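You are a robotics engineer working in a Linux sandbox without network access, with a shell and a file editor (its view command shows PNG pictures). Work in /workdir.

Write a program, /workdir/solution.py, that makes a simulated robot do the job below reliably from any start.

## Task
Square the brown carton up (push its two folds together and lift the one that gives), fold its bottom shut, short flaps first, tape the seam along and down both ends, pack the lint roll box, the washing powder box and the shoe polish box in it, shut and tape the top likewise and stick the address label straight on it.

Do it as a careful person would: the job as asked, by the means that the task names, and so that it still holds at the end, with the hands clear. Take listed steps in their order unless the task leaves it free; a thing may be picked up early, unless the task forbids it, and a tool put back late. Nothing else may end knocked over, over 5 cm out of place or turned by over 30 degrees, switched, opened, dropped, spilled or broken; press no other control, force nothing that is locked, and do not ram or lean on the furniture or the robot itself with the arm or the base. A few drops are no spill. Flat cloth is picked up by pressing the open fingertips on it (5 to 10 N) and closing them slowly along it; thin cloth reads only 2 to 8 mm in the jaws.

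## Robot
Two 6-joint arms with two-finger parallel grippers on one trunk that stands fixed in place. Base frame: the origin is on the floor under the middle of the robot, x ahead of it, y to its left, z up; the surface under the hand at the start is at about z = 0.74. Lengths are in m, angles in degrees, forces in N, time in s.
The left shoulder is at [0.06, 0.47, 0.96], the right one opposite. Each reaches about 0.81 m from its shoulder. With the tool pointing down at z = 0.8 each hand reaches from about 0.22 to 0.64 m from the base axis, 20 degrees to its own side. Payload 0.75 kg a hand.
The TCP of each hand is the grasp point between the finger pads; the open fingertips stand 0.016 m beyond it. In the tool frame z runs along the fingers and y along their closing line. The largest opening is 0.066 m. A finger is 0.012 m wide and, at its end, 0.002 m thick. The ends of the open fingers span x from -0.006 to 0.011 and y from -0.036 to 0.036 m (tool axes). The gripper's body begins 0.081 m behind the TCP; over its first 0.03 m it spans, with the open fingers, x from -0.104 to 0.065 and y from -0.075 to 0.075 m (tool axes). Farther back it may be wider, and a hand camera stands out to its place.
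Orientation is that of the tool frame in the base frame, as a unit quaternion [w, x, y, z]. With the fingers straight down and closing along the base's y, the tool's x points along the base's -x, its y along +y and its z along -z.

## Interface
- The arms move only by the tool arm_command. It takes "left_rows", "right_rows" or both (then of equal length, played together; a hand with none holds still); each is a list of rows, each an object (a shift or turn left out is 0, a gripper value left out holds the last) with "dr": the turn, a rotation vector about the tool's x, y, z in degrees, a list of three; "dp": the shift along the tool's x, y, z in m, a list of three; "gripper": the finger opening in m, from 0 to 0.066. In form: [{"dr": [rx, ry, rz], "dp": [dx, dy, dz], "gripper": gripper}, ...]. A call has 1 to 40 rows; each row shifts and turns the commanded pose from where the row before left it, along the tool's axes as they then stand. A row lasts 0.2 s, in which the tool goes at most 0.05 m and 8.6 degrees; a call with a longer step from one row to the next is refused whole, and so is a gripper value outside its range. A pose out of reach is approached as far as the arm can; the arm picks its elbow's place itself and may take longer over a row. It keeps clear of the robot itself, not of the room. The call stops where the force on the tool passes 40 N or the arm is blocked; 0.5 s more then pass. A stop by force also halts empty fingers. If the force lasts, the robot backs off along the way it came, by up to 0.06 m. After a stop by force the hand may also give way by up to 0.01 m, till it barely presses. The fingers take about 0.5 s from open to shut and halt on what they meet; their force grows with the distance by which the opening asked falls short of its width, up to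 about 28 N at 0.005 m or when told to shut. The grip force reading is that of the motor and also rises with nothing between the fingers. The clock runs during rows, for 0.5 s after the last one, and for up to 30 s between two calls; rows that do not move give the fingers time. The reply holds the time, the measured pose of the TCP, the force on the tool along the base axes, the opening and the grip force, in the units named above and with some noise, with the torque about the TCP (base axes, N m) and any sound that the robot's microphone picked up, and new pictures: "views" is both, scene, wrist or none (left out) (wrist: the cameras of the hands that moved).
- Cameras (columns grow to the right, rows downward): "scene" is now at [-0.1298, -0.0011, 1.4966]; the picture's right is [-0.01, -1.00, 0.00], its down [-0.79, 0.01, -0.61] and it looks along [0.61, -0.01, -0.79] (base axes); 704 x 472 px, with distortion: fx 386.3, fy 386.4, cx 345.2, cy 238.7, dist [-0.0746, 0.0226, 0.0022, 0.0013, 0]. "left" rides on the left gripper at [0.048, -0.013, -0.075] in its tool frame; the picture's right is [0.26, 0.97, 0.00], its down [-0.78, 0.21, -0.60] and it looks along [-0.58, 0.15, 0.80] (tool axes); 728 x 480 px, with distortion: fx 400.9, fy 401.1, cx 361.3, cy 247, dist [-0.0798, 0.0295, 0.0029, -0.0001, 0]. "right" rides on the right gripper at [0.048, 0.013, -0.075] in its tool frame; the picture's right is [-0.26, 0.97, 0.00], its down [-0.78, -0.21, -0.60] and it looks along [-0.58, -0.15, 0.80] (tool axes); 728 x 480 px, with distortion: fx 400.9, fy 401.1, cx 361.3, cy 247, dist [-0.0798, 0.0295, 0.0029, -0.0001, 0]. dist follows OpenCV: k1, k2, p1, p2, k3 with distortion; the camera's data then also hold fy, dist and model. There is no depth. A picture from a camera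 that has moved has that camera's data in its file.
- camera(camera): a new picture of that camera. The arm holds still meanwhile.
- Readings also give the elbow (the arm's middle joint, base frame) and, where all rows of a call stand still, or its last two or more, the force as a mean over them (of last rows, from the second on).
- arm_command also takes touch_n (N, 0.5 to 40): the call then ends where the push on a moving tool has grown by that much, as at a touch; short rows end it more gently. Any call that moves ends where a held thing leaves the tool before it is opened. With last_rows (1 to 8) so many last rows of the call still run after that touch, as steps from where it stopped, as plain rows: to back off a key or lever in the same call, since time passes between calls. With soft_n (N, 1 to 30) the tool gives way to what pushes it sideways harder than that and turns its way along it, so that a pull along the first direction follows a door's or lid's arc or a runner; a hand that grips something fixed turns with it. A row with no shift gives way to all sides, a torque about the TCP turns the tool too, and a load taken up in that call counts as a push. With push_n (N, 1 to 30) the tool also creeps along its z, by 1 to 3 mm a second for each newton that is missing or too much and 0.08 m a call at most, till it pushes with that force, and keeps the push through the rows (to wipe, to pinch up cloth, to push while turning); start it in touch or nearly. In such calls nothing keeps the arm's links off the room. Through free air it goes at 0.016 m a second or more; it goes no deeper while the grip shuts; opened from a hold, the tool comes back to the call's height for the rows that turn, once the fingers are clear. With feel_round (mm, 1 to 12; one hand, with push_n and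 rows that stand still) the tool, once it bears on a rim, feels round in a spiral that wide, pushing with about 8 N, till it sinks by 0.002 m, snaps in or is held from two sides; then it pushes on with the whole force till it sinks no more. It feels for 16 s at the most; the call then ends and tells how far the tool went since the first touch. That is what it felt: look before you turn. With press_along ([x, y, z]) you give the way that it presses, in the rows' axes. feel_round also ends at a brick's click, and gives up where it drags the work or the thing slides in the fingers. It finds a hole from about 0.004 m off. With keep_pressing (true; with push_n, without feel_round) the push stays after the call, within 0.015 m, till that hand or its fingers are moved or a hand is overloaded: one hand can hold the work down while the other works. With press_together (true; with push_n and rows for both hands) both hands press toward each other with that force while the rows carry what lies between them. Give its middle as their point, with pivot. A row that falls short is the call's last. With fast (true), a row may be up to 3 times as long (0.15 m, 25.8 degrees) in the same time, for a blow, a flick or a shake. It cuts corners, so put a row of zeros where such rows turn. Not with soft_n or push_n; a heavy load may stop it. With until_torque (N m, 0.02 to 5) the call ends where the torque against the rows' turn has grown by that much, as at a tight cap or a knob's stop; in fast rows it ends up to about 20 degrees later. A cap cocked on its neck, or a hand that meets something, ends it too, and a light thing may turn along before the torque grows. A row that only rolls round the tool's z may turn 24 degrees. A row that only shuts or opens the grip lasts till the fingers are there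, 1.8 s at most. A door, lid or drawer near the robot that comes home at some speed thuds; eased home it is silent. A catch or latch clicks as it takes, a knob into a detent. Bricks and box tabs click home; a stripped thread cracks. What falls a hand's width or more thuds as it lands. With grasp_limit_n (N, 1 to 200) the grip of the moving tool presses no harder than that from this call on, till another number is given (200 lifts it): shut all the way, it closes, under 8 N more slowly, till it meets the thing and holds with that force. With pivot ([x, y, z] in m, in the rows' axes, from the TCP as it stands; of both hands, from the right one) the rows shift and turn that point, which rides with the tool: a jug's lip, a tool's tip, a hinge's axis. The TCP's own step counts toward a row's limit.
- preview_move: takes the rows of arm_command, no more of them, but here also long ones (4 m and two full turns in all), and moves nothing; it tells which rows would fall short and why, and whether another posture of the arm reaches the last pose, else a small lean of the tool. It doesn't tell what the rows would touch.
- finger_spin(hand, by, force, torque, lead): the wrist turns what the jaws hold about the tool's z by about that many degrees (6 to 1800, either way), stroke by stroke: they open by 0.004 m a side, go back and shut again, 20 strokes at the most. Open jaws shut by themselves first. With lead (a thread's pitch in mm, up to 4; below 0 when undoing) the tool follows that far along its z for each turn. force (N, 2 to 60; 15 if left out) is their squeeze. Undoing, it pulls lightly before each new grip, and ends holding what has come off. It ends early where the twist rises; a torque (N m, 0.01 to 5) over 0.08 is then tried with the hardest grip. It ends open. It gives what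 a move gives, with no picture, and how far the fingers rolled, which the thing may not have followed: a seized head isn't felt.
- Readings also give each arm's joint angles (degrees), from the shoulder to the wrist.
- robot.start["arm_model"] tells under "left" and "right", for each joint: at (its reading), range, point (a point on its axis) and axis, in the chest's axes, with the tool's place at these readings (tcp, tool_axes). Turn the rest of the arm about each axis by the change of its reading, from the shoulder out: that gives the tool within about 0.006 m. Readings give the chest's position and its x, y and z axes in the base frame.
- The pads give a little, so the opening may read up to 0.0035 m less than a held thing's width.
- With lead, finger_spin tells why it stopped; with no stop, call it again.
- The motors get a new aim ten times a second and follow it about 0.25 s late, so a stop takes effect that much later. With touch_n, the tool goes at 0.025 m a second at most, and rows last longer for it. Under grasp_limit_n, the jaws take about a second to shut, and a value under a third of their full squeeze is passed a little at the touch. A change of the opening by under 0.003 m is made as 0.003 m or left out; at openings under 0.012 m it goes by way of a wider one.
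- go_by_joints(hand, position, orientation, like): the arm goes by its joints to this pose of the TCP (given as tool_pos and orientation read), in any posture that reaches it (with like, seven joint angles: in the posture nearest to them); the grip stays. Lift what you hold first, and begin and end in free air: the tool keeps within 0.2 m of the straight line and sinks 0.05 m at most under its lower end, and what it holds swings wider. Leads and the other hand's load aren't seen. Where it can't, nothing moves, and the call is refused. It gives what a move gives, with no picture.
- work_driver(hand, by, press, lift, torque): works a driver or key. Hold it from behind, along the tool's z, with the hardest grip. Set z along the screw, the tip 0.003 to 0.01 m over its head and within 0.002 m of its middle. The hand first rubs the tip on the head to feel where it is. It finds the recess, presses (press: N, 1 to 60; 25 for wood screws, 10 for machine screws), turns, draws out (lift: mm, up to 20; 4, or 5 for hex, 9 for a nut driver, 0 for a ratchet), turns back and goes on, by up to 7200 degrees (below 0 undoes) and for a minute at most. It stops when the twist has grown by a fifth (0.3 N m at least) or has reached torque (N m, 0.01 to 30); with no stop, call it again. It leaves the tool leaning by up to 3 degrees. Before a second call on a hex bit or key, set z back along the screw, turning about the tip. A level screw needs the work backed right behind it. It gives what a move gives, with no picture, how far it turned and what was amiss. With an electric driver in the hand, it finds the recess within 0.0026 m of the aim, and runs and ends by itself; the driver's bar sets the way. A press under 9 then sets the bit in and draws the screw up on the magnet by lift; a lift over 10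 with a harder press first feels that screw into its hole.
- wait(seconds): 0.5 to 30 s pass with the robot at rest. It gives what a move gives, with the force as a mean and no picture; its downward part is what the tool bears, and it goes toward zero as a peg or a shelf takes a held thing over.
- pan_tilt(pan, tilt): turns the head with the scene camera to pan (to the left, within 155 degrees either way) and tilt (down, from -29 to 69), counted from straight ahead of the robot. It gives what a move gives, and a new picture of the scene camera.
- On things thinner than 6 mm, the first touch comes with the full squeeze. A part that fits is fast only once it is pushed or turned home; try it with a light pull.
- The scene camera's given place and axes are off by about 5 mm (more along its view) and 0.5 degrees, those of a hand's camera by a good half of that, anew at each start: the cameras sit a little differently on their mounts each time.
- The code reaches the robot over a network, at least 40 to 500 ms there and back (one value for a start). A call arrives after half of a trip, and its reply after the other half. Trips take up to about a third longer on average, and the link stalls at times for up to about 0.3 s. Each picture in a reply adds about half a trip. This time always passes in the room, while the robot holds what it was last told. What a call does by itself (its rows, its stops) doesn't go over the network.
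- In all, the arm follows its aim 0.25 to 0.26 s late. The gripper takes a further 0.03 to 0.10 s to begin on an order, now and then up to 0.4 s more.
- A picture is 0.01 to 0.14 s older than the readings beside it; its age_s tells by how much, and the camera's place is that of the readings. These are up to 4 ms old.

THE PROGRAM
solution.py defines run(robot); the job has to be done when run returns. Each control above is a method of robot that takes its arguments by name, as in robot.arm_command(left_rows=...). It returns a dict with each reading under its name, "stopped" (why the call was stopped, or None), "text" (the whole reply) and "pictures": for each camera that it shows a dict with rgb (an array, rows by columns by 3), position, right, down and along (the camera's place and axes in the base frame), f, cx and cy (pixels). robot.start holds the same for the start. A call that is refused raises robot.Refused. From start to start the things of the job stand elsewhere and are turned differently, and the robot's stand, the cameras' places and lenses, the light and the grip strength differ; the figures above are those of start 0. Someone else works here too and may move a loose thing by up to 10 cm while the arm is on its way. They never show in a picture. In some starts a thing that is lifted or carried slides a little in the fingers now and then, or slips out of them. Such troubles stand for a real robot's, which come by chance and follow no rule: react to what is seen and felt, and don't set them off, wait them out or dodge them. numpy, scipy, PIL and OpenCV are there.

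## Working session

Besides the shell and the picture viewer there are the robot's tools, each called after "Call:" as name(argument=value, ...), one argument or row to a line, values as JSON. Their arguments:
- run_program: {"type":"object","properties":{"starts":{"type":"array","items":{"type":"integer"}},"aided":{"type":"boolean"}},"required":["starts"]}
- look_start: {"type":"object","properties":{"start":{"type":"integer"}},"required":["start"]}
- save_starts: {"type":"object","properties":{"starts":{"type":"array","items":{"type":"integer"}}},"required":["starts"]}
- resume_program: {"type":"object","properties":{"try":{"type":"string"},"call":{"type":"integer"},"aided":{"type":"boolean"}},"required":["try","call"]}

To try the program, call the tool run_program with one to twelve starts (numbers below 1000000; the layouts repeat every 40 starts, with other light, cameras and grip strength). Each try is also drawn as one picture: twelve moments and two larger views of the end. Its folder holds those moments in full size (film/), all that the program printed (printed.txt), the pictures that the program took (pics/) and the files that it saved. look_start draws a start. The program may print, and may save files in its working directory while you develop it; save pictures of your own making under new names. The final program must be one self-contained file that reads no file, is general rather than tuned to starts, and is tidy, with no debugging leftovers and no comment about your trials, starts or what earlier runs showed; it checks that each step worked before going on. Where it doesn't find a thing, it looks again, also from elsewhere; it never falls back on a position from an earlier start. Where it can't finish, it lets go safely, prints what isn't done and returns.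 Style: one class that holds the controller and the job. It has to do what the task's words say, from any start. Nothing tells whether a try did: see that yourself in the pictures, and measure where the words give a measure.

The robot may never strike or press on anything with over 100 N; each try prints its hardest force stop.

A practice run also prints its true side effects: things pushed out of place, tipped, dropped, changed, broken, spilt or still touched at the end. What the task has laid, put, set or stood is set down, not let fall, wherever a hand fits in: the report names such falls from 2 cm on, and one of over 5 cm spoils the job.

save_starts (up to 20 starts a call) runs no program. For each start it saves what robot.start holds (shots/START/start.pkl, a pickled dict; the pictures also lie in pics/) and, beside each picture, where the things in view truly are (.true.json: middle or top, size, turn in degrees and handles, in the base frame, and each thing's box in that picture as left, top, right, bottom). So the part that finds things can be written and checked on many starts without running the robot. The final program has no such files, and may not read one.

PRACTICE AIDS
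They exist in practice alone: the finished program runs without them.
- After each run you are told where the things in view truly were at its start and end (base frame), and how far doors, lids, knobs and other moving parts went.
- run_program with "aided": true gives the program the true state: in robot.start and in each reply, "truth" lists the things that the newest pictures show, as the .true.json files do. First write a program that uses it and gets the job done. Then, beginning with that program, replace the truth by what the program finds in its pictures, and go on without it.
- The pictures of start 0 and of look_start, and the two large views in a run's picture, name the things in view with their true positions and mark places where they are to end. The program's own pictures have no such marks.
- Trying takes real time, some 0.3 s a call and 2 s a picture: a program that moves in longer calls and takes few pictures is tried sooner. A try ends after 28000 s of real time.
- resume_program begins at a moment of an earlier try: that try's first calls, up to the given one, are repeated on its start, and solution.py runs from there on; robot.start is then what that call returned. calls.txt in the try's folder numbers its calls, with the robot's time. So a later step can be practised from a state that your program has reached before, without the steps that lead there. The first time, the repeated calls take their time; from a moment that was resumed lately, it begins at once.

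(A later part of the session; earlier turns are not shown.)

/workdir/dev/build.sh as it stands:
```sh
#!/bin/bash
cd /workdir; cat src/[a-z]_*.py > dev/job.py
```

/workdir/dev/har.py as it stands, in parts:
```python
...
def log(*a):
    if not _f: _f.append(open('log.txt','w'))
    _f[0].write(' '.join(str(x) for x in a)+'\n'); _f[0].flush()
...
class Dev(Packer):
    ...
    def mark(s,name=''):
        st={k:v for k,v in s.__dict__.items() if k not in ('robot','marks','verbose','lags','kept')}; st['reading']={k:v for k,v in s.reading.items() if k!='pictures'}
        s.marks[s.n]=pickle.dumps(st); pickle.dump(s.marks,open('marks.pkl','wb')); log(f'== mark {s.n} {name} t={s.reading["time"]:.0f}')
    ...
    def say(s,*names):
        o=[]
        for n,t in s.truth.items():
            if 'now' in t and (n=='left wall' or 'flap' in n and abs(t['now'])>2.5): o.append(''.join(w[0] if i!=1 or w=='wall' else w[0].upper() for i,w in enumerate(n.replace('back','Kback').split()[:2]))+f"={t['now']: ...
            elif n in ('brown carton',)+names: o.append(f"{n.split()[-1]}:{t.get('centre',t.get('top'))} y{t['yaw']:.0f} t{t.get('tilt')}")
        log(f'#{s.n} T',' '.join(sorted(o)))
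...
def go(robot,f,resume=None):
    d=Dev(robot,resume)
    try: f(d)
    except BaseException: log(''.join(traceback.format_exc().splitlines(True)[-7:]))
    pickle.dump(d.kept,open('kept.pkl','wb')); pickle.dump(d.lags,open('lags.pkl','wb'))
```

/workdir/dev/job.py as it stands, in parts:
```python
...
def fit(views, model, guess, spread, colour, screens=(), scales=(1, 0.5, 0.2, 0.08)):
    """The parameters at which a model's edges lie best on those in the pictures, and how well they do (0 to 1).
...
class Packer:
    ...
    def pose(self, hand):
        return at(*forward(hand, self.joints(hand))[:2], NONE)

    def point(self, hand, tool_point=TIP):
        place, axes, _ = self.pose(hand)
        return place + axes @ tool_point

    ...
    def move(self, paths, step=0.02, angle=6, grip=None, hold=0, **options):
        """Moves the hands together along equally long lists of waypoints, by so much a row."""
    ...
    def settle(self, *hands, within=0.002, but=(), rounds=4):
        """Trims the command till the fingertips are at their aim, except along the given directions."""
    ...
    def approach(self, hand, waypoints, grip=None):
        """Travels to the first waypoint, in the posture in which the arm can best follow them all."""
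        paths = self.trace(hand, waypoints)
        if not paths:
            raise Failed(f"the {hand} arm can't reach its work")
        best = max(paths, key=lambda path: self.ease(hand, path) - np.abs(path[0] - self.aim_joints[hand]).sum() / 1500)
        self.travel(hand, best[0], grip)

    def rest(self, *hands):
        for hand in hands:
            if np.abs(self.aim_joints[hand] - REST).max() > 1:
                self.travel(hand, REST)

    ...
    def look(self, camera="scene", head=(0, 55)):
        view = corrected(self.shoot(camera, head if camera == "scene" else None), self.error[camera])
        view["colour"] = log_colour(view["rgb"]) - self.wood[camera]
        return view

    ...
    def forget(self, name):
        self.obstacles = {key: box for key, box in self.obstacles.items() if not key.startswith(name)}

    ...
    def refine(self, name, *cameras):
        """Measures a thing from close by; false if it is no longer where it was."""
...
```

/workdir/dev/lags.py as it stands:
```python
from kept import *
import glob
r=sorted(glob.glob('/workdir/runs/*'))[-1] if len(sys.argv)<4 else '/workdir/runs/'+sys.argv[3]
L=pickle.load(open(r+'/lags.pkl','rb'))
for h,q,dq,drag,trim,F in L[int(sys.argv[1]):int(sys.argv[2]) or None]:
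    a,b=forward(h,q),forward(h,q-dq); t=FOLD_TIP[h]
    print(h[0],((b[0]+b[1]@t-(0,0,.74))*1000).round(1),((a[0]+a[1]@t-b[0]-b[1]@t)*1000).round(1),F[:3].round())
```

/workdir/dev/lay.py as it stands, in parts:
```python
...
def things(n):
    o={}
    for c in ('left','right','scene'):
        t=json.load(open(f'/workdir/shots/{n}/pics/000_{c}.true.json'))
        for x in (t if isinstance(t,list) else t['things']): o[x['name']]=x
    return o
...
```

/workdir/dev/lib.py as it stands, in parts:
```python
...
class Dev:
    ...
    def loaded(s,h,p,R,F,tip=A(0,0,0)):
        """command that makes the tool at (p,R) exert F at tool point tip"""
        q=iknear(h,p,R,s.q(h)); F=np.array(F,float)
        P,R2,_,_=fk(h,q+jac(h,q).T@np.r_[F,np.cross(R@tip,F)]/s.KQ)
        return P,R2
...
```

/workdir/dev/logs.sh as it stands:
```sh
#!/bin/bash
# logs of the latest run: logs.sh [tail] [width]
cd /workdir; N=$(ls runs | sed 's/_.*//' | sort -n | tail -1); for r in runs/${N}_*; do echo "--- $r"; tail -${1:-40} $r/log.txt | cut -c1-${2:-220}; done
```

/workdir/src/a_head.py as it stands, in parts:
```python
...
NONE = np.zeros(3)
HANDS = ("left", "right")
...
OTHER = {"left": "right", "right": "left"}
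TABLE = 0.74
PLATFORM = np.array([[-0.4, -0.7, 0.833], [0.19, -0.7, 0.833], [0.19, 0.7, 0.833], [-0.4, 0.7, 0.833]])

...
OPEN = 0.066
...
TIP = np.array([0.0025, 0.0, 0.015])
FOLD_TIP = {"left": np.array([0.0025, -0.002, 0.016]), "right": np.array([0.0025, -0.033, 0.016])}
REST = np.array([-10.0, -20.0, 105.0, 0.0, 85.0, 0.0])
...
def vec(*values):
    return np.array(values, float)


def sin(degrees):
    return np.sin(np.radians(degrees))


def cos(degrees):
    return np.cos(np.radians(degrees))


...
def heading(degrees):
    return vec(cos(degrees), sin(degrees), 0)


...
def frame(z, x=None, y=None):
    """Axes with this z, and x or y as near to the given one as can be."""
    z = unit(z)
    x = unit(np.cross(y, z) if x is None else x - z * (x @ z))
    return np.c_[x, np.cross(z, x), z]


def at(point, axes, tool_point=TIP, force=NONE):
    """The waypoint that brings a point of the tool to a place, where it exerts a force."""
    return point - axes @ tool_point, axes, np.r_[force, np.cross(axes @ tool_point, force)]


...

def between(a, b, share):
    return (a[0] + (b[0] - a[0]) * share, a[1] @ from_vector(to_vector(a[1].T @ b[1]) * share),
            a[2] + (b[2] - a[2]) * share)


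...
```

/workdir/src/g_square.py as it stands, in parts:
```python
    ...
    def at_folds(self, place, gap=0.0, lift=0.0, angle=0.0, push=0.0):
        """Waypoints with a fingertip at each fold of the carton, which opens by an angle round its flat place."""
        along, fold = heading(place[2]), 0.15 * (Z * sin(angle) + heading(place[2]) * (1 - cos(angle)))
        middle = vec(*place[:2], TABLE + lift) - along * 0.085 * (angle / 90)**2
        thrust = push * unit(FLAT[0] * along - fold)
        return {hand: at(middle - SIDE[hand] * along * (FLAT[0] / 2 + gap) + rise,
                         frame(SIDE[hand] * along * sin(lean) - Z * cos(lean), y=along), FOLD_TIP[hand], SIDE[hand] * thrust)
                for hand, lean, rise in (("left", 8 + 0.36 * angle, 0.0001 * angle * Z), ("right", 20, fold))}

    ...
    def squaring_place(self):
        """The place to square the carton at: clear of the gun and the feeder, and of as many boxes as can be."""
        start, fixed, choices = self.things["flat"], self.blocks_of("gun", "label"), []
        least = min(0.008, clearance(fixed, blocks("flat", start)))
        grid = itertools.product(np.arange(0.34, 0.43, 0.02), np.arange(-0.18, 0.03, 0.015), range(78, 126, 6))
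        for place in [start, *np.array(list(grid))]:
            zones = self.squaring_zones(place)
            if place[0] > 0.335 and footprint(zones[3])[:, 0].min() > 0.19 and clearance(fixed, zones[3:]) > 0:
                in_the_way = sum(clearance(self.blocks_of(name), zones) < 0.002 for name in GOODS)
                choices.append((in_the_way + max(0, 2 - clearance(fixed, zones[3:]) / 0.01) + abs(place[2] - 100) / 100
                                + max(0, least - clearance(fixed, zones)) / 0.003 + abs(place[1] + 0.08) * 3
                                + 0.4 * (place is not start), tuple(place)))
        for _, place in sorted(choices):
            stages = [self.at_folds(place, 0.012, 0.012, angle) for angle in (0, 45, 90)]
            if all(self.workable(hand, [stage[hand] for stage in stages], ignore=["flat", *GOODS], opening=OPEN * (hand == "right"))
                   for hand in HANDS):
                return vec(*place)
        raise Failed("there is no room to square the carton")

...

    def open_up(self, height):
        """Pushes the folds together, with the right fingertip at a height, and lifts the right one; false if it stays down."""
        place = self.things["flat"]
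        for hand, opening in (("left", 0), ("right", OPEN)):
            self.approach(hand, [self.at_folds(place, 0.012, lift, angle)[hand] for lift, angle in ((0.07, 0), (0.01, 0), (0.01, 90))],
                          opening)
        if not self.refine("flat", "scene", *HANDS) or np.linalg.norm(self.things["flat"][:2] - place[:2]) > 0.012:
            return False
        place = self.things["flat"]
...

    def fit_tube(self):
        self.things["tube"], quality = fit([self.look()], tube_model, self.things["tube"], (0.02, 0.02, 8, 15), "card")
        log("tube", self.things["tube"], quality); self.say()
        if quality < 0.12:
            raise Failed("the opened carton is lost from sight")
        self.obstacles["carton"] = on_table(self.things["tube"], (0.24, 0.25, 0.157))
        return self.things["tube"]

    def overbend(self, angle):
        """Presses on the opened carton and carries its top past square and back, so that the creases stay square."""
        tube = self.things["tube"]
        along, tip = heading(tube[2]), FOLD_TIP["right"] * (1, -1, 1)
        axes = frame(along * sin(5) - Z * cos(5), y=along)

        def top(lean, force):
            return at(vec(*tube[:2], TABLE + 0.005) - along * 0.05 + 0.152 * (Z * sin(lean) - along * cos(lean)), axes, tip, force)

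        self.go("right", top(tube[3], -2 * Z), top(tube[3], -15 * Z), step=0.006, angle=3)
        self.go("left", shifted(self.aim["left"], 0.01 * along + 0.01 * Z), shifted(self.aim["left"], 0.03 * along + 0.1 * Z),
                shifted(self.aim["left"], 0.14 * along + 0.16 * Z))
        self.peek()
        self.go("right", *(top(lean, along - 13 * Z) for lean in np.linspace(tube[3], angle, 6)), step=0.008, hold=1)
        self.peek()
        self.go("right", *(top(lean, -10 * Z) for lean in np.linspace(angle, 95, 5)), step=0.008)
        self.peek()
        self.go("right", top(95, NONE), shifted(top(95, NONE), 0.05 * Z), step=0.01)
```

Call:
resume_program(
  try="073_start0",
  call=86,
  aided=true,
)

```text
start 0: the program ran to its end; ended at 298 s after 137 calls; force stops 4, the hardest at 43 N; side effects: none; picture: runs/075_start0/film.png
truly, at the start (base frame, m): brown carton middle [0.405, 0.005, 0.742], turned -90.0 degrees; lint roll box middle [0.595, 0.079, 0.763], turned 138.0 degrees; brown carton inside top [0.36, 0.005, 0.818], turned -90.0 degrees; washing powder box middle [0.629, -0.098, 0.76], turned 10.0 degrees; shoe polish box middle [0.6, -0.205, 0.758], turned -177.0 degrees; address label middle [0.55, 0.22, 0.815], turned -90.0 degrees; brown carton back bottom flap middle [0.316, -0.145, 0.751], turned to 0.0 degrees (shut 90.0, open 0.0); brown carton back wall middle [0.405, -0.145, 0.751], turned to 178.0 degrees (shut 90.0, open 0.0); brown carton left bottom flap middle [0.32, 0.04, 0.748], turned to 0.0 degrees (shut 90.0, open 0.0); brown carton front bottom flap middle [0.316, 0.005, 0.742], turned to 0.0 degrees (shut 90.0, open 0.0); brown carton back top flap middle [0.494, -0.145, 0.751],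 turned to 0.0 degrees (shut 90.0, open 0.0); brown carton left wall middle [0.405, 0.04, 0.748], turned to 2.0 degrees (shut 90.0, open 0.0); brown carton left top flap middle [0.49, 0.04, 0.748], turned to 0.0 degrees (shut 90.0, open 0.0); brown carton front top flap middle [0.494, 0.005, 0.742], turned to 0.0 degrees (shut 90.0, open 0.0); label feeder middle [0.576, 0.22, 0.777], turned -90.0 degrees; red tape gun middle [0.444, -0.403, 0.769], turned 5.0 degrees
truly, at the end (base frame, m): lint roll box middle [0.6, 0.079, 0.763], turned 140.0 degrees; brown carton inside top [0.373, 0.032, 0.818], turned -87.0 degrees; washing powder box middle [0.629, -0.098, 0.76], turned 10.0 degrees; shoe polish box middle [0.6, -0.205, 0.758], turned -177.0 degrees; address label middle [0.55, 0.22, 0.815], turned -90.0 degrees; brown carton right wall middle [0.428, -0.15, 0.744], turned to 2.0 degrees (shut 90.0, open 0.0); brown carton left wall middle [0.416, 0.07, 0.748], turned to 2.0 degrees (shut 90.0, open 0.0); brown carton back wall middle [0.426, -0.115, 0.751], turned to 178.0 degrees (shut 90.0, open 0.0); brown carton right top flap middle [0.513, -0.145, 0.745], turned to 0.3 degrees (shut 90.0, open 0.0); brown carton left top flap middle [0.501, 0.075, 0.748], turned to 0.1 degrees (shut 90.0, open 0.0); brown carton left bottom flap middle [0.331, 0.065, 0.748], turned to 0.1 degrees (shut 90.0, open 0.0); brown carton back top flap middle [0.515, -0.11, 0.751], turned to 0.1 degrees (shut 90.0, open 0.0); brown carton back bottom flap middle [0.338, -0.12, 0.751], turned to 0.1 degrees (shut 90.0, open 0.0); label feeder middle [0.576, 0.22, 0.777], turned -90.0 degrees; brown carton front top flap middle [0.507, 0.04, 0.742], turned to 0.1 degrees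 (shut 90.0, open 0.0); brown carton front bottom flap middle [0.329, 0.03, 0.742], turned to 0.3 degrees (shut 90.0, open 0.0)
truly, parts that move: brown carton back bottom flap turns from 90 (shut) to 0 (open) degrees: 0 at the start, 0 to 0.1 on the way, 0.1 at the end; brown carton back wall turns from 90 (shut) to 0 (open) degrees: 178 at the start, 168.2 to 178 on the way, 178 at the end; brown carton left bottom flap turns from 90 (shut) to 0 (open) degrees: 0 at the start, -0.1 to 0.1 on the way, 0.1 at the end; brown carton front bottom flap turns from 90 (shut) to 0 (open) degrees: 0 at the start, 0 to 0.6 on the way, 0.3 at the end; brown carton back top flap turns from 90 (shut) to 0 (open) degrees: 0 at the start, 0 to 0.1 on the way, 0.1 at the end; brown carton left wall turns from 90 (shut) to 0 (open) degrees: 2 at the start, 2 to 11.8 on the way, 2 at the end; brown carton left top flap turns from 90 (shut) to 0 (open) degrees: 0 at the start, 0 to 0.1 on the way, 0.1 at the end; brown carton front top flap turns from 90 (shut) to 0 (open) degrees: 0 at the start, 0 to 0.1 on the way, 0.1 at the end
```

```bash
cd /workdir; dev/logs.sh | sed 's/np.float64//g' | grep -v refine
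```

```text
--- runs/075_start0
#100 l [0.401 0.129 0.744] e[  1 -10  -1] F[0 1 0] w0.000 q[42 39 92 10 44 37] r [ 0.437 -0.225  0.76 ] e[  1 -11  -4] F[ 0 -1  1] w0.066 q[ 36  29 109 -15  28  93] stopped in row 2 (left hand): the force on the tool pas
10 45 12 10 0.005 z [(1.3), (8.7)] 6.2 10.2 [3.7, -16.4, -4.1]
20 45 12 10 0.005 z [(0.1), (9.4)] 6.1 10.3 [0.0, -16.5, -2.7]
#136 l [0.415 0.139 0.744] e[ -1 -12  -1] F[2 0 0] w0.000 q[ 32  38 103  50  33  -8] r [ 0.44  -0.226  0.755] e[ 4 -2  1] F[2 2 0] w0.066 q[ 36  31 108 -17  29  95] stopped in row 5 (left hand): the force on the tool pas
30 45 12 10 0.005 z [(3.0), (5.3)] 2.3 2.3 [0.0, -17.6, -3.5]
#158 l [0.423 0.134 0.744] e[-5 -5  0] F[-2  2  6] w0.000 q[ 29  40 105  72  36 -32] r [ 0.449 -0.218  0.758] e[-1 -8 -2] F[-1 -1  0] w0.066 q[ 36  31 106 -16  29  94] stopped in row 3 (left hand): the force on the tool 
40 45 12 10 0.005 z [(0.4), (6.1)] 2.0 2.0 [-0.7, -16.7, -4.5]
40 0 20 0 0.003 z [(0.2), (4.8)] 2.0 2.0 [0.7, -18.4, -4.4]
#194 l [0.406 0.158 0.744] e[  1 -11  -1] F[-4  3  6] w0.000 q[ 31  35 108  53  31 -10] r [ 0.42  -0.191  0.76 ] e[ 4 -5  1] F[2 0 0] w0.066 q[ 29  33 103  30  39   3] stopped in row 5 (left hand): the force on the tool 
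30 0 20 0 0.007 z [(2.7), (11.8)] 8.4 11.8 [1.7, -16.7, -1.9]
10 0 20 0 0.007 z [(1.0), (4.6)] 2.0 2.0 [1.1, -17.2, -4.6]
```

```bash
cd /workdir; python3 - <<'E'
s=open('src/a_head.py').read()
s=s.replace("TABLE = 0.74\n","TABLE = 0.742\n").replace("[0.0025, -0.033, 0.016]","[0.0025, -0.016, 0.016]")
s=s.replace("REST = ",'FOLD_OPENING = {"left": 0.0, "right": 0.032}\nREST = ',1)
s=s.replace('''def between(''','''def loaded(waypoint, force, tool_point=TIP):
    """The waypoint with a further force."""
    return waypoint[0], waypoint[1], waypoint[2] + at(NONE, waypoint[1], tool_point, force)[2]


def between(''')
open('src/a_head.py','w').write(s)
s=open('src/g_square.py').read()
s=s.replace('''(("left", 8 + 0.36 * angle, 0.0001 * angle * Z), ("right", 20, fold))''','''(("left", 10 + 0.35 * angle, (0.002 + 0.0001 * angle) * Z), ("right", 6, fold + 0.008 * Z))''')
s=s.replace('opening=OPEN * (hand == "right")','opening=FOLD_OPENING[hand]')
a=s.index('    def open_up'); b=s.index('    def fit_tube'); c=s.index('    def overbend')
s=s[:a]+'''    def open_up(self, push):
        """Pushes the folds together and lifts the right one; false if the carton stays flat.

        Only a push on the upper layer opens it, so the right hand's inner finger rests on top as a depth gauge."""
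        before = self.things["flat"]
        for hand in HANDS:
            self.approach(hand, [self.at_folds(before, 0.01, lift, angle)[hand] for lift, angle in ((0.07, 0), (0.01, 0), (0.01, 90))],
                          FOLD_OPENING[hand])
        if not self.refine("flat", "scene", *HANDS) or np.linalg.norm(self.things["flat"][:2] - before[:2]) > 0.012:
            return False
        place = self.things["flat"]
        self.move({hand: [low] for hand, low in self.at_folds(place, 0.008, 0.01).items()})
        self.settle(*HANDS, within=0.0015)
        self.move({hand: [loaded(low, -2 * Z)] for hand, low in self.at_folds(place, 0.008, -0.004).items()}, step=0.005, hold=2)
        lifts = {hand: self.pose(hand)[0][2] - low[0][2] for hand, low in self.at_folds(place).items()}
        lifts["left"] += 0.002
        log("lifts", lifts)

        def fold(stages, down=0.0, step=0.005):
            self.move({hand: [loaded(self.at_folds(place, 0, lifts[hand], *stage)[hand], -down * Z * (hand == "right"))
                              for stage in stages] for hand in HANDS}, step=step, hold=1)

        fold([(0, 3)], 2)
        fold([(0, push)], 2)
        fold([(6, push), (12, push), (20, 12), (30, 7)])
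        view, tube = self.look(), place + heading(place[2]) * 0.066
        opened, flat = (fit([view], tube_model, (*tube, angle), (0.01, 0.01, 3, 3), "card")[1] for angle in (31, 4))
        span = np.linalg.norm(self.point("left", FOLD_TIP["left"]) - self.point("right", FOLD_TIP["right"]))
        log("span", span, opened, flat); self.say()
        if opened < flat:
            fold([(2, 6)])
            self.move({hand: [self.at_folds(place, 0.012, lift)[hand] for lift in (0.005, 0.08)] for hand in HANDS})
            return False
        fold([(angle, 4) for angle in range(40, 91, 10)], step=0.008)
        self.things["tube"] = vec(*(place - heading(place[2]) * 0.01), 90)
        return True

'''+s[b:c]+s[c:].replace("frame(along * sin(5) - Z * cos(5), y=along)","frame(along * sin(6) - Z * cos(6), y=along)").replace("along * 0.05 + 0.152","along * 0.081 + 0.152")
open('src/g_square.py','w').write(s)
E
dev/build.sh; cat > solution.py <<'E'
import sys; sys.path.insert(0,'/workdir/dev')
from har import *
def f(d):
    log(d.open_up(18)); d.mark('open'); d.forget('flat'); d.fit_tube(); d.verbose=1; d.overbend(128); d.verbose=0; d.rest(*HANDS); d.fit_tube(); d.mark('square')
def run(robot): go(robot,f,('073_start0',86))
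E
```

```text
(no output)
```

Call:
resume_program(
  try="073_start0",
  call=86,
  aided=true,
)

```text
start 0: the program ran to its end; ended at 195 s after 34 calls; force stops 0; side effects: none; picture: runs/076_start0/film.png
truly, at the start (base frame, m): brown carton middle [0.405, 0.005, 0.742], turned -90.0 degrees; lint roll box middle [0.595, 0.079, 0.763], turned 138.0 degrees; brown carton inside top [0.36, 0.005, 0.818], turned -90.0 degrees; washing powder box middle [0.629, -0.098, 0.76], turned 10.0 degrees; shoe polish box middle [0.6, -0.205, 0.758], turned -177.0 degrees; address label middle [0.55, 0.22, 0.815], turned -90.0 degrees; brown carton back bottom flap middle [0.316, -0.145, 0.751], turned to 0.0 degrees (shut 90.0, open 0.0); brown carton back wall middle [0.405, -0.145, 0.751], turned to 178.0 degrees (shut 90.0, open 0.0); brown carton left bottom flap middle [0.32, 0.04, 0.748], turned to 0.0 degrees (shut 90.0, open 0.0); brown carton front bottom flap middle [0.316, 0.005, 0.742], turned to 0.0 degrees (shut 90.0, open 0.0); brown carton back top flap middle [0.494, -0.145, 0.751], turned to 0.0 degrees (shut 90.0, open 0.0); brown carton left wall middle [0.405, 0.04, 0.748], turned to 2.0 degrees (shut 90.0, open 0.0); brown carton left top flap middle [0.49, 0.04, 0.748], turned to 0.0 degrees (shut 90.0, open 0.0); brown carton front top flap middle [0.494, 0.005, 0.742], turned to 0.0 degrees (shut 90.0, open 0.0); label feeder middle [0.576, 0.22, 0.777], turned -90.0 degrees; red tape gun middle [0.444, -0.403, 0.769], turned 5.0 degrees
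truly, at the end (base frame, m): brown carton middle [0.413, -0.122, 0.742], turned -91.0 degrees; lint roll box middle [0.595, 0.079, 0.763], turned 138.0 degrees; washing powder box middle [0.629, -0.098, 0.76], turned 10.0 degrees; shoe polish box middle [0.6, -0.205, 0.758], turned -177.0 degrees; address label middle [0.55, 0.22, 0.815], turned -90.0 degrees; red tape gun middle [0.444, -0.403, 0.769], turned 5.0 degrees; twin castor middle [0.555, 0.482, 0.784], turned -90.0 degrees; twin castor middle [0.555, 0.558, 0.784], turned -90.0 degrees; brown carton right bottom flap middle [0.326, -0.243, 0.817], turned to 0.0 degrees (shut 90.0, open 0.0); brown carton right wall middle [0.411, -0.245, 0.818], turned to 81.2 degrees (shut 90.0, open 0.0); brown carton right top flap middle [0.495, -0.247, 0.817], turned to 0.0 degrees (shut 90.0, open 0.0); twin castor middle [0.635, 0.482, 0.784], turned -90.0 degrees; twin castor middle [0.635, 0.558, 0.784], turned -90.0 degrees; castor block middle [0.595, 0.53, 0.753], turned -90.0 degrees; brown carton back bottom flap middle [0.324, -0.143, 0.894], turned to 0.0 degrees (shut 90.0, open 0.0); brown carton back wall middle [0.413, -0.145, 0.894], turned to 98.8 degrees (shut 90.0, open 0.0)
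truly, parts that move: brown carton back bottom flap turns from 90 (shut) to 0 (open) degrees: 0 at the start, 0 to 0 on the way, 0 at the end; brown carton back wall turns from 90 (shut) to 0 (open) degrees: 178 at the start, 45 to 178 on the way, 98.8 at the end; brown carton left bottom flap turns from 90 (shut) to 0 (open) degrees: 0 at the start, 0 to 0 on the way, -0 at the end; brown carton front bottom flap turns from 90 (shut) to 0 (open) degrees: 0 at the start, 0 to 0 on the way, 0 at the end; brown carton back top flap turns from 90 (shut) to 0 (open) degrees: 0 at the start, 0 to 0 on the way, 0 at the end; brown carton left wall turns from 90 (shut) to 0 (open) degrees: 2 at the start, 2 to 135 on the way, 81.2 at the end; brown carton left top flap turns from 90 (shut) to 0 (open) degrees: 0 at the start, 0 to 0 on the way, -0 at the end; brown carton front top flap turns from 90 (shut) to 0 (open) degrees: 0 at the start, 0 to 1.3 on the way, 1.3 at the end
```

```bash
cd /workdir; dev/logs.sh | sed 's/np.float64//g'; cd dev; python3 lags.py 8 24
```

```text
--- runs/076_start0
refine flat [ 0.403 -0.068 89.554] [-0.004  0.002 -2.064] 0.211645006309058
lifts {'left': (0.00020648222394425812), 'right': (-0.0036977104075968104)}
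span 0.3571208505377487 0.23580310991830916 0.09505784252810631
#105 T carton:[0.407, -0.003, 0.746] y-90 t2 lw=31
True
== mark 106 open t=172
tube [ 0.411 -0.079 88.048 89.159] 0.26359843407017397
#107 T carton:[0.407, -0.076, 0.752] y-90 t5 lw=94
#108 r [ 0.402 -0.174  0.901] e[ 5 -4 -2] F[-8 -3 20] w0.033 q[38 20 91  5 66 37]
#109 l [0.407 0.176 0.911] e[ 1 -1  1] F[ 5 -2 -2] w0.000 q[ 23  14 109  51  52  -8]
#110 T carton:[0.409, -0.075, 0.742] y-90 t0 lw=87
#111 r [ 0.406 -0.085  0.854] e[ 5  3 12] F[-8 -7  6] w0.032 q[46 36 73  4 68 46]
#112 T carton:[0.411, -0.1, 0.742] y-90 t0 lw=135
#113 r [ 0.404 -0.164  0.888] e[ 4  2 10] F[5 5 3] w0.032 q[39 23 88  5 66 39]
#114 T carton:[0.411, -0.13, 0.742] y-92 t0 lw=112
#115 r [ 0.408 -0.163  0.945] e[0 1 3] F[ 0  1 -4] w0.032 q[39 20 82  4 74 40]
tube [ 0.409 -0.119 88.925 81.443] 0.33572555220019745
#120 T carton:[0.413, -0.122, 0.742] y-91 t0 lw=112
== mark 120 square t=194
l [403.5 127.8  12.2] [ 1.  -1.5  1.8] [0. 0. 0.]
l [402.7 128.5  12.1] [ 1.8 -2.3  1.9] [0. 0. 0.]
l [402.9 128.9   2.2] [ 1.6 -2.6 -2.2] [ 0.  0. -2.]
r [ 398.8 -263.7    6.4] [ 2.7  2.  -0.4] [ 0.  0. -2.]
l [402.1 119.    4.7] [ 2.3 -0.7 -0.5] [-0. -3.  0.]
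r [ 401.9 -251.4    6.8] [-0.4 -2.3 -0.5] [ 0.  3. -2.]
l [404.  117.2   6.1] [ 0.4  1.1 -1.9] [ -0. -18.   0.]
r [ 402.1 -249.9    6.6] [-0.6 -3.8 -0.3] [ 0. 18. -2.]
l [401.1 108.4   6.2] [3.2 0.4 1. ] [-0. -7.  1.]
r [ 401.8 -241.3   78.5] [-0.2 -1.8  2.8] [ 0.  7. -1.]
l [402.2  33.   16.4] [ 1.5  0.3 -3.2] [-0. -3.  2.]
r [ 401.4 -186.4  157.9] [ 0.6 -2.3 -1.6] [ 0.  3. -2.]
r [ 402.  -189.5  157.9] [ 4.8 -4.2 -2.3] [  0.   0. -15.]
l [407.4 174.3 171.7] [ 1.2 -1.1  1.5] [0. 0. 0.]
r [ 405.2 -101.1  111.5] [ 4.9  3.2 11.9] [  0.   1. -13.]
r [ 403.5 -180.2  145.2] [3.8 2.  9.9] [  0.   0. -10.]
```

```bash
cd /workdir; ls; wc -l src/*.py dev/*.py; cat solution.py; cat dev/build.sh; cat dev/har.py
```

```text
dev
pics
runs
shots
solution.py
src
start0
tmp
   342 src/a_head.py
   167 src/b_see.py
    94 src/c_things.py
   291 src/d_ctrl.py
    82 src/e_look.py
   138 src/f_boxes.py
   115 src/g_square.py
    65 dev/ba.py
    19 dev/base0.py
    18 dev/cam.py
    29 dev/err.py
    24 dev/fit.py
    10 dev/fric.py
    59 dev/har.py
    18 dev/hgrid.py
  1229 dev/job.py
    33 dev/kept.py
    52 dev/kin.py
     7 dev/lags.py
    23 dev/lay.py
    26 dev/lay2.py
   210 dev/lib.py
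    17 dev/mont.py
    26 dev/pick.py
    23 dev/plan40.py
    25 dev/t40.py
    17 dev/topview.py
  3159 total
import sys; sys.path.insert(0,'/workdir/dev')
from har import *
def f(d):
    log(d.open_up(18)); d.mark('open'); d.forget('flat'); d.fit_tube(); d.verbose=1; d.overbend(128); d.verbose=0; d.rest(*HANDS); d.fit_tube(); d.mark('square')
def run(robot): go(robot,f,('073_start0',86))
#!/bin/bash
cd /workdir; cat src/[a-z]_*.py > dev/job.py
import sys,pickle,re,glob,traceback,os,time
sys.path.insert(0,'/workdir/dev')
import job
from job import *
np.set_printoptions(precision=3,suppress=True,linewidth=220)
_f=[]
def log(*a):
    if not _f: _f.append(open('log.txt','w'))
    _f[0].write(' '.join(str(x) for x in a)+'\n'); _f[0].flush()
job.log=log; job.print=log
class Dev(Packer):
    verbose=0; n=0
    def __init__(s,robot,resume=None):
        s.truth={}; s.lags=[]; s.marks={}; s.kept=[]
        super().__init__(robot)
        if resume:
            s.marks=pickle.load(open(f'/workdir/runs/{resume[0]}/marks.pkl','rb')); st=pickle.loads(s.marks[resume[1]]); s.__dict__.update(st); s.marks={k:v for k,v in s.marks.items() if k<=resume[1]}
            if 'left_tool_pos' in robot.start: assert np.abs(np.subtract(robot.start['right_tool_pos'],s.reading['right_tool_pos'])).max()<.003,'resume mismatch'
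    def mark(s,name=''):
        st={k:v for k,v in s.__dict__.items() if k not in ('robot','marks','verbose','lags','kept')}; st['reading']={k:v for k,v in s.reading.items() if k!='pictures'}
        s.marks[s.n]=pickle.dumps(st); pickle.dump(s.marks,open('marks.pkl','wb')); log(f'== mark {s.n} {name} t={s.reading["time"]:.0f}')
    def call(s,control,**a):
        try: r=super().call(control,**a)
        except s.robot.Refused as e: log('REFUSED',control,e); raise
        s.n+=1
        if r.get('pictures'):
            for t in r.get('truth') or []: s.truth[t['name'].replace('brown carton ','')]=t
        x=[l for l in r['text'].split('\n') if l and not re.match(r'(time|left_|right_|chest|head pan|(left|right) joints allow|stops so|picture)',l)]
        x=[l[:150] for l in x if control in ('arm_command','wait') or r['stopped']]
        if control=='arm_command':
            for h in HANDS:
                if h+'_rows' in a: s.lags.append((h,s.aim_joints[h],s.aim_joints[h]-s.joints(h),s.drag[h],s.trim[h],s.aim[h][2]))
        if x or (s.verbose and control=='arm_command'): log(f'#{s.n}',*[s.brief(h) for h in HANDS if h+'_rows' in a],*x)
        return r
    def brief(s,h):
        return f"{h[0]} {s.point(h)} e{((s.aim[h][0]-s.pose(h)[0])*1000).round().astype(int)} F{np.round(s.reading[h+'_force']).astype(int)} w{s.width(h):.3f} q{s.joints(h).round().astype(int)}"
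    def shoot(s,camera,head=None):
        v=super().shoot(camera,head); s.kept.append((s.n,{**v,'rgb':cv2.imencode('.png',v['rgb'])[1]},dict(s.truth),dict(s.error),pickle.dumps((s.carton,s.things,s.wood)))); return v
    def say(s,*names):
        o=[]
        for n,t in s.truth.items():
            if 'now' in t and (n=='left wall' or 'flap' in n and abs(t['now'])>2.5): o.append(''.join(w[0] if i!=1 or w=='wall' else w[0].upper() for i,w in enumerate(n.replace('back','Kback').split()[:2]))+f"={t['now']:.0f}")
            elif n in ('brown carton',)+names: o.append(f"{n.split()[-1]}:{t.get('centre',t.get('top'))} y{t['yaw']:.0f} t{t.get('tilt')}")
        log(f'#{s.n} T',' '.join(sorted(o)))
    def check(s):
        o=[]
        for n,p in s.things.items():
            t=s.truth.get({'gun':'red tape gun','label':'address label','flat':'inside'}.get(n,n))
            if not t or not s.blocks_of(n): continue
            c=vec(*t['top'][:2],0)+turn(Z,t['yaw'])@vec(.075,.045,0) if n=='flat' else t['centre']
            o.append(f"{n[:4]} {(p[0]-c[0])*1000:.0f},{(p[1]-c[1])*1000:.0f},{wrap(p[2]-t['yaw']-90*(n not in('flat','gun')),180):.0f}")
        log('err',*o)
    def peek(s,*names,head=None):
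        s.shoot('scene',head); s.say(*names)
def go(robot,f,resume=None):
    d=Dev(robot,resume)
    try: f(d)
    except BaseException: log(''.join(traceback.format_exc().splitlines(True)[-7:]))
    pickle.dump(d.kept,open('kept.pkl','wb')); pickle.dump(d.lags,open('lags.pkl','wb'))
```

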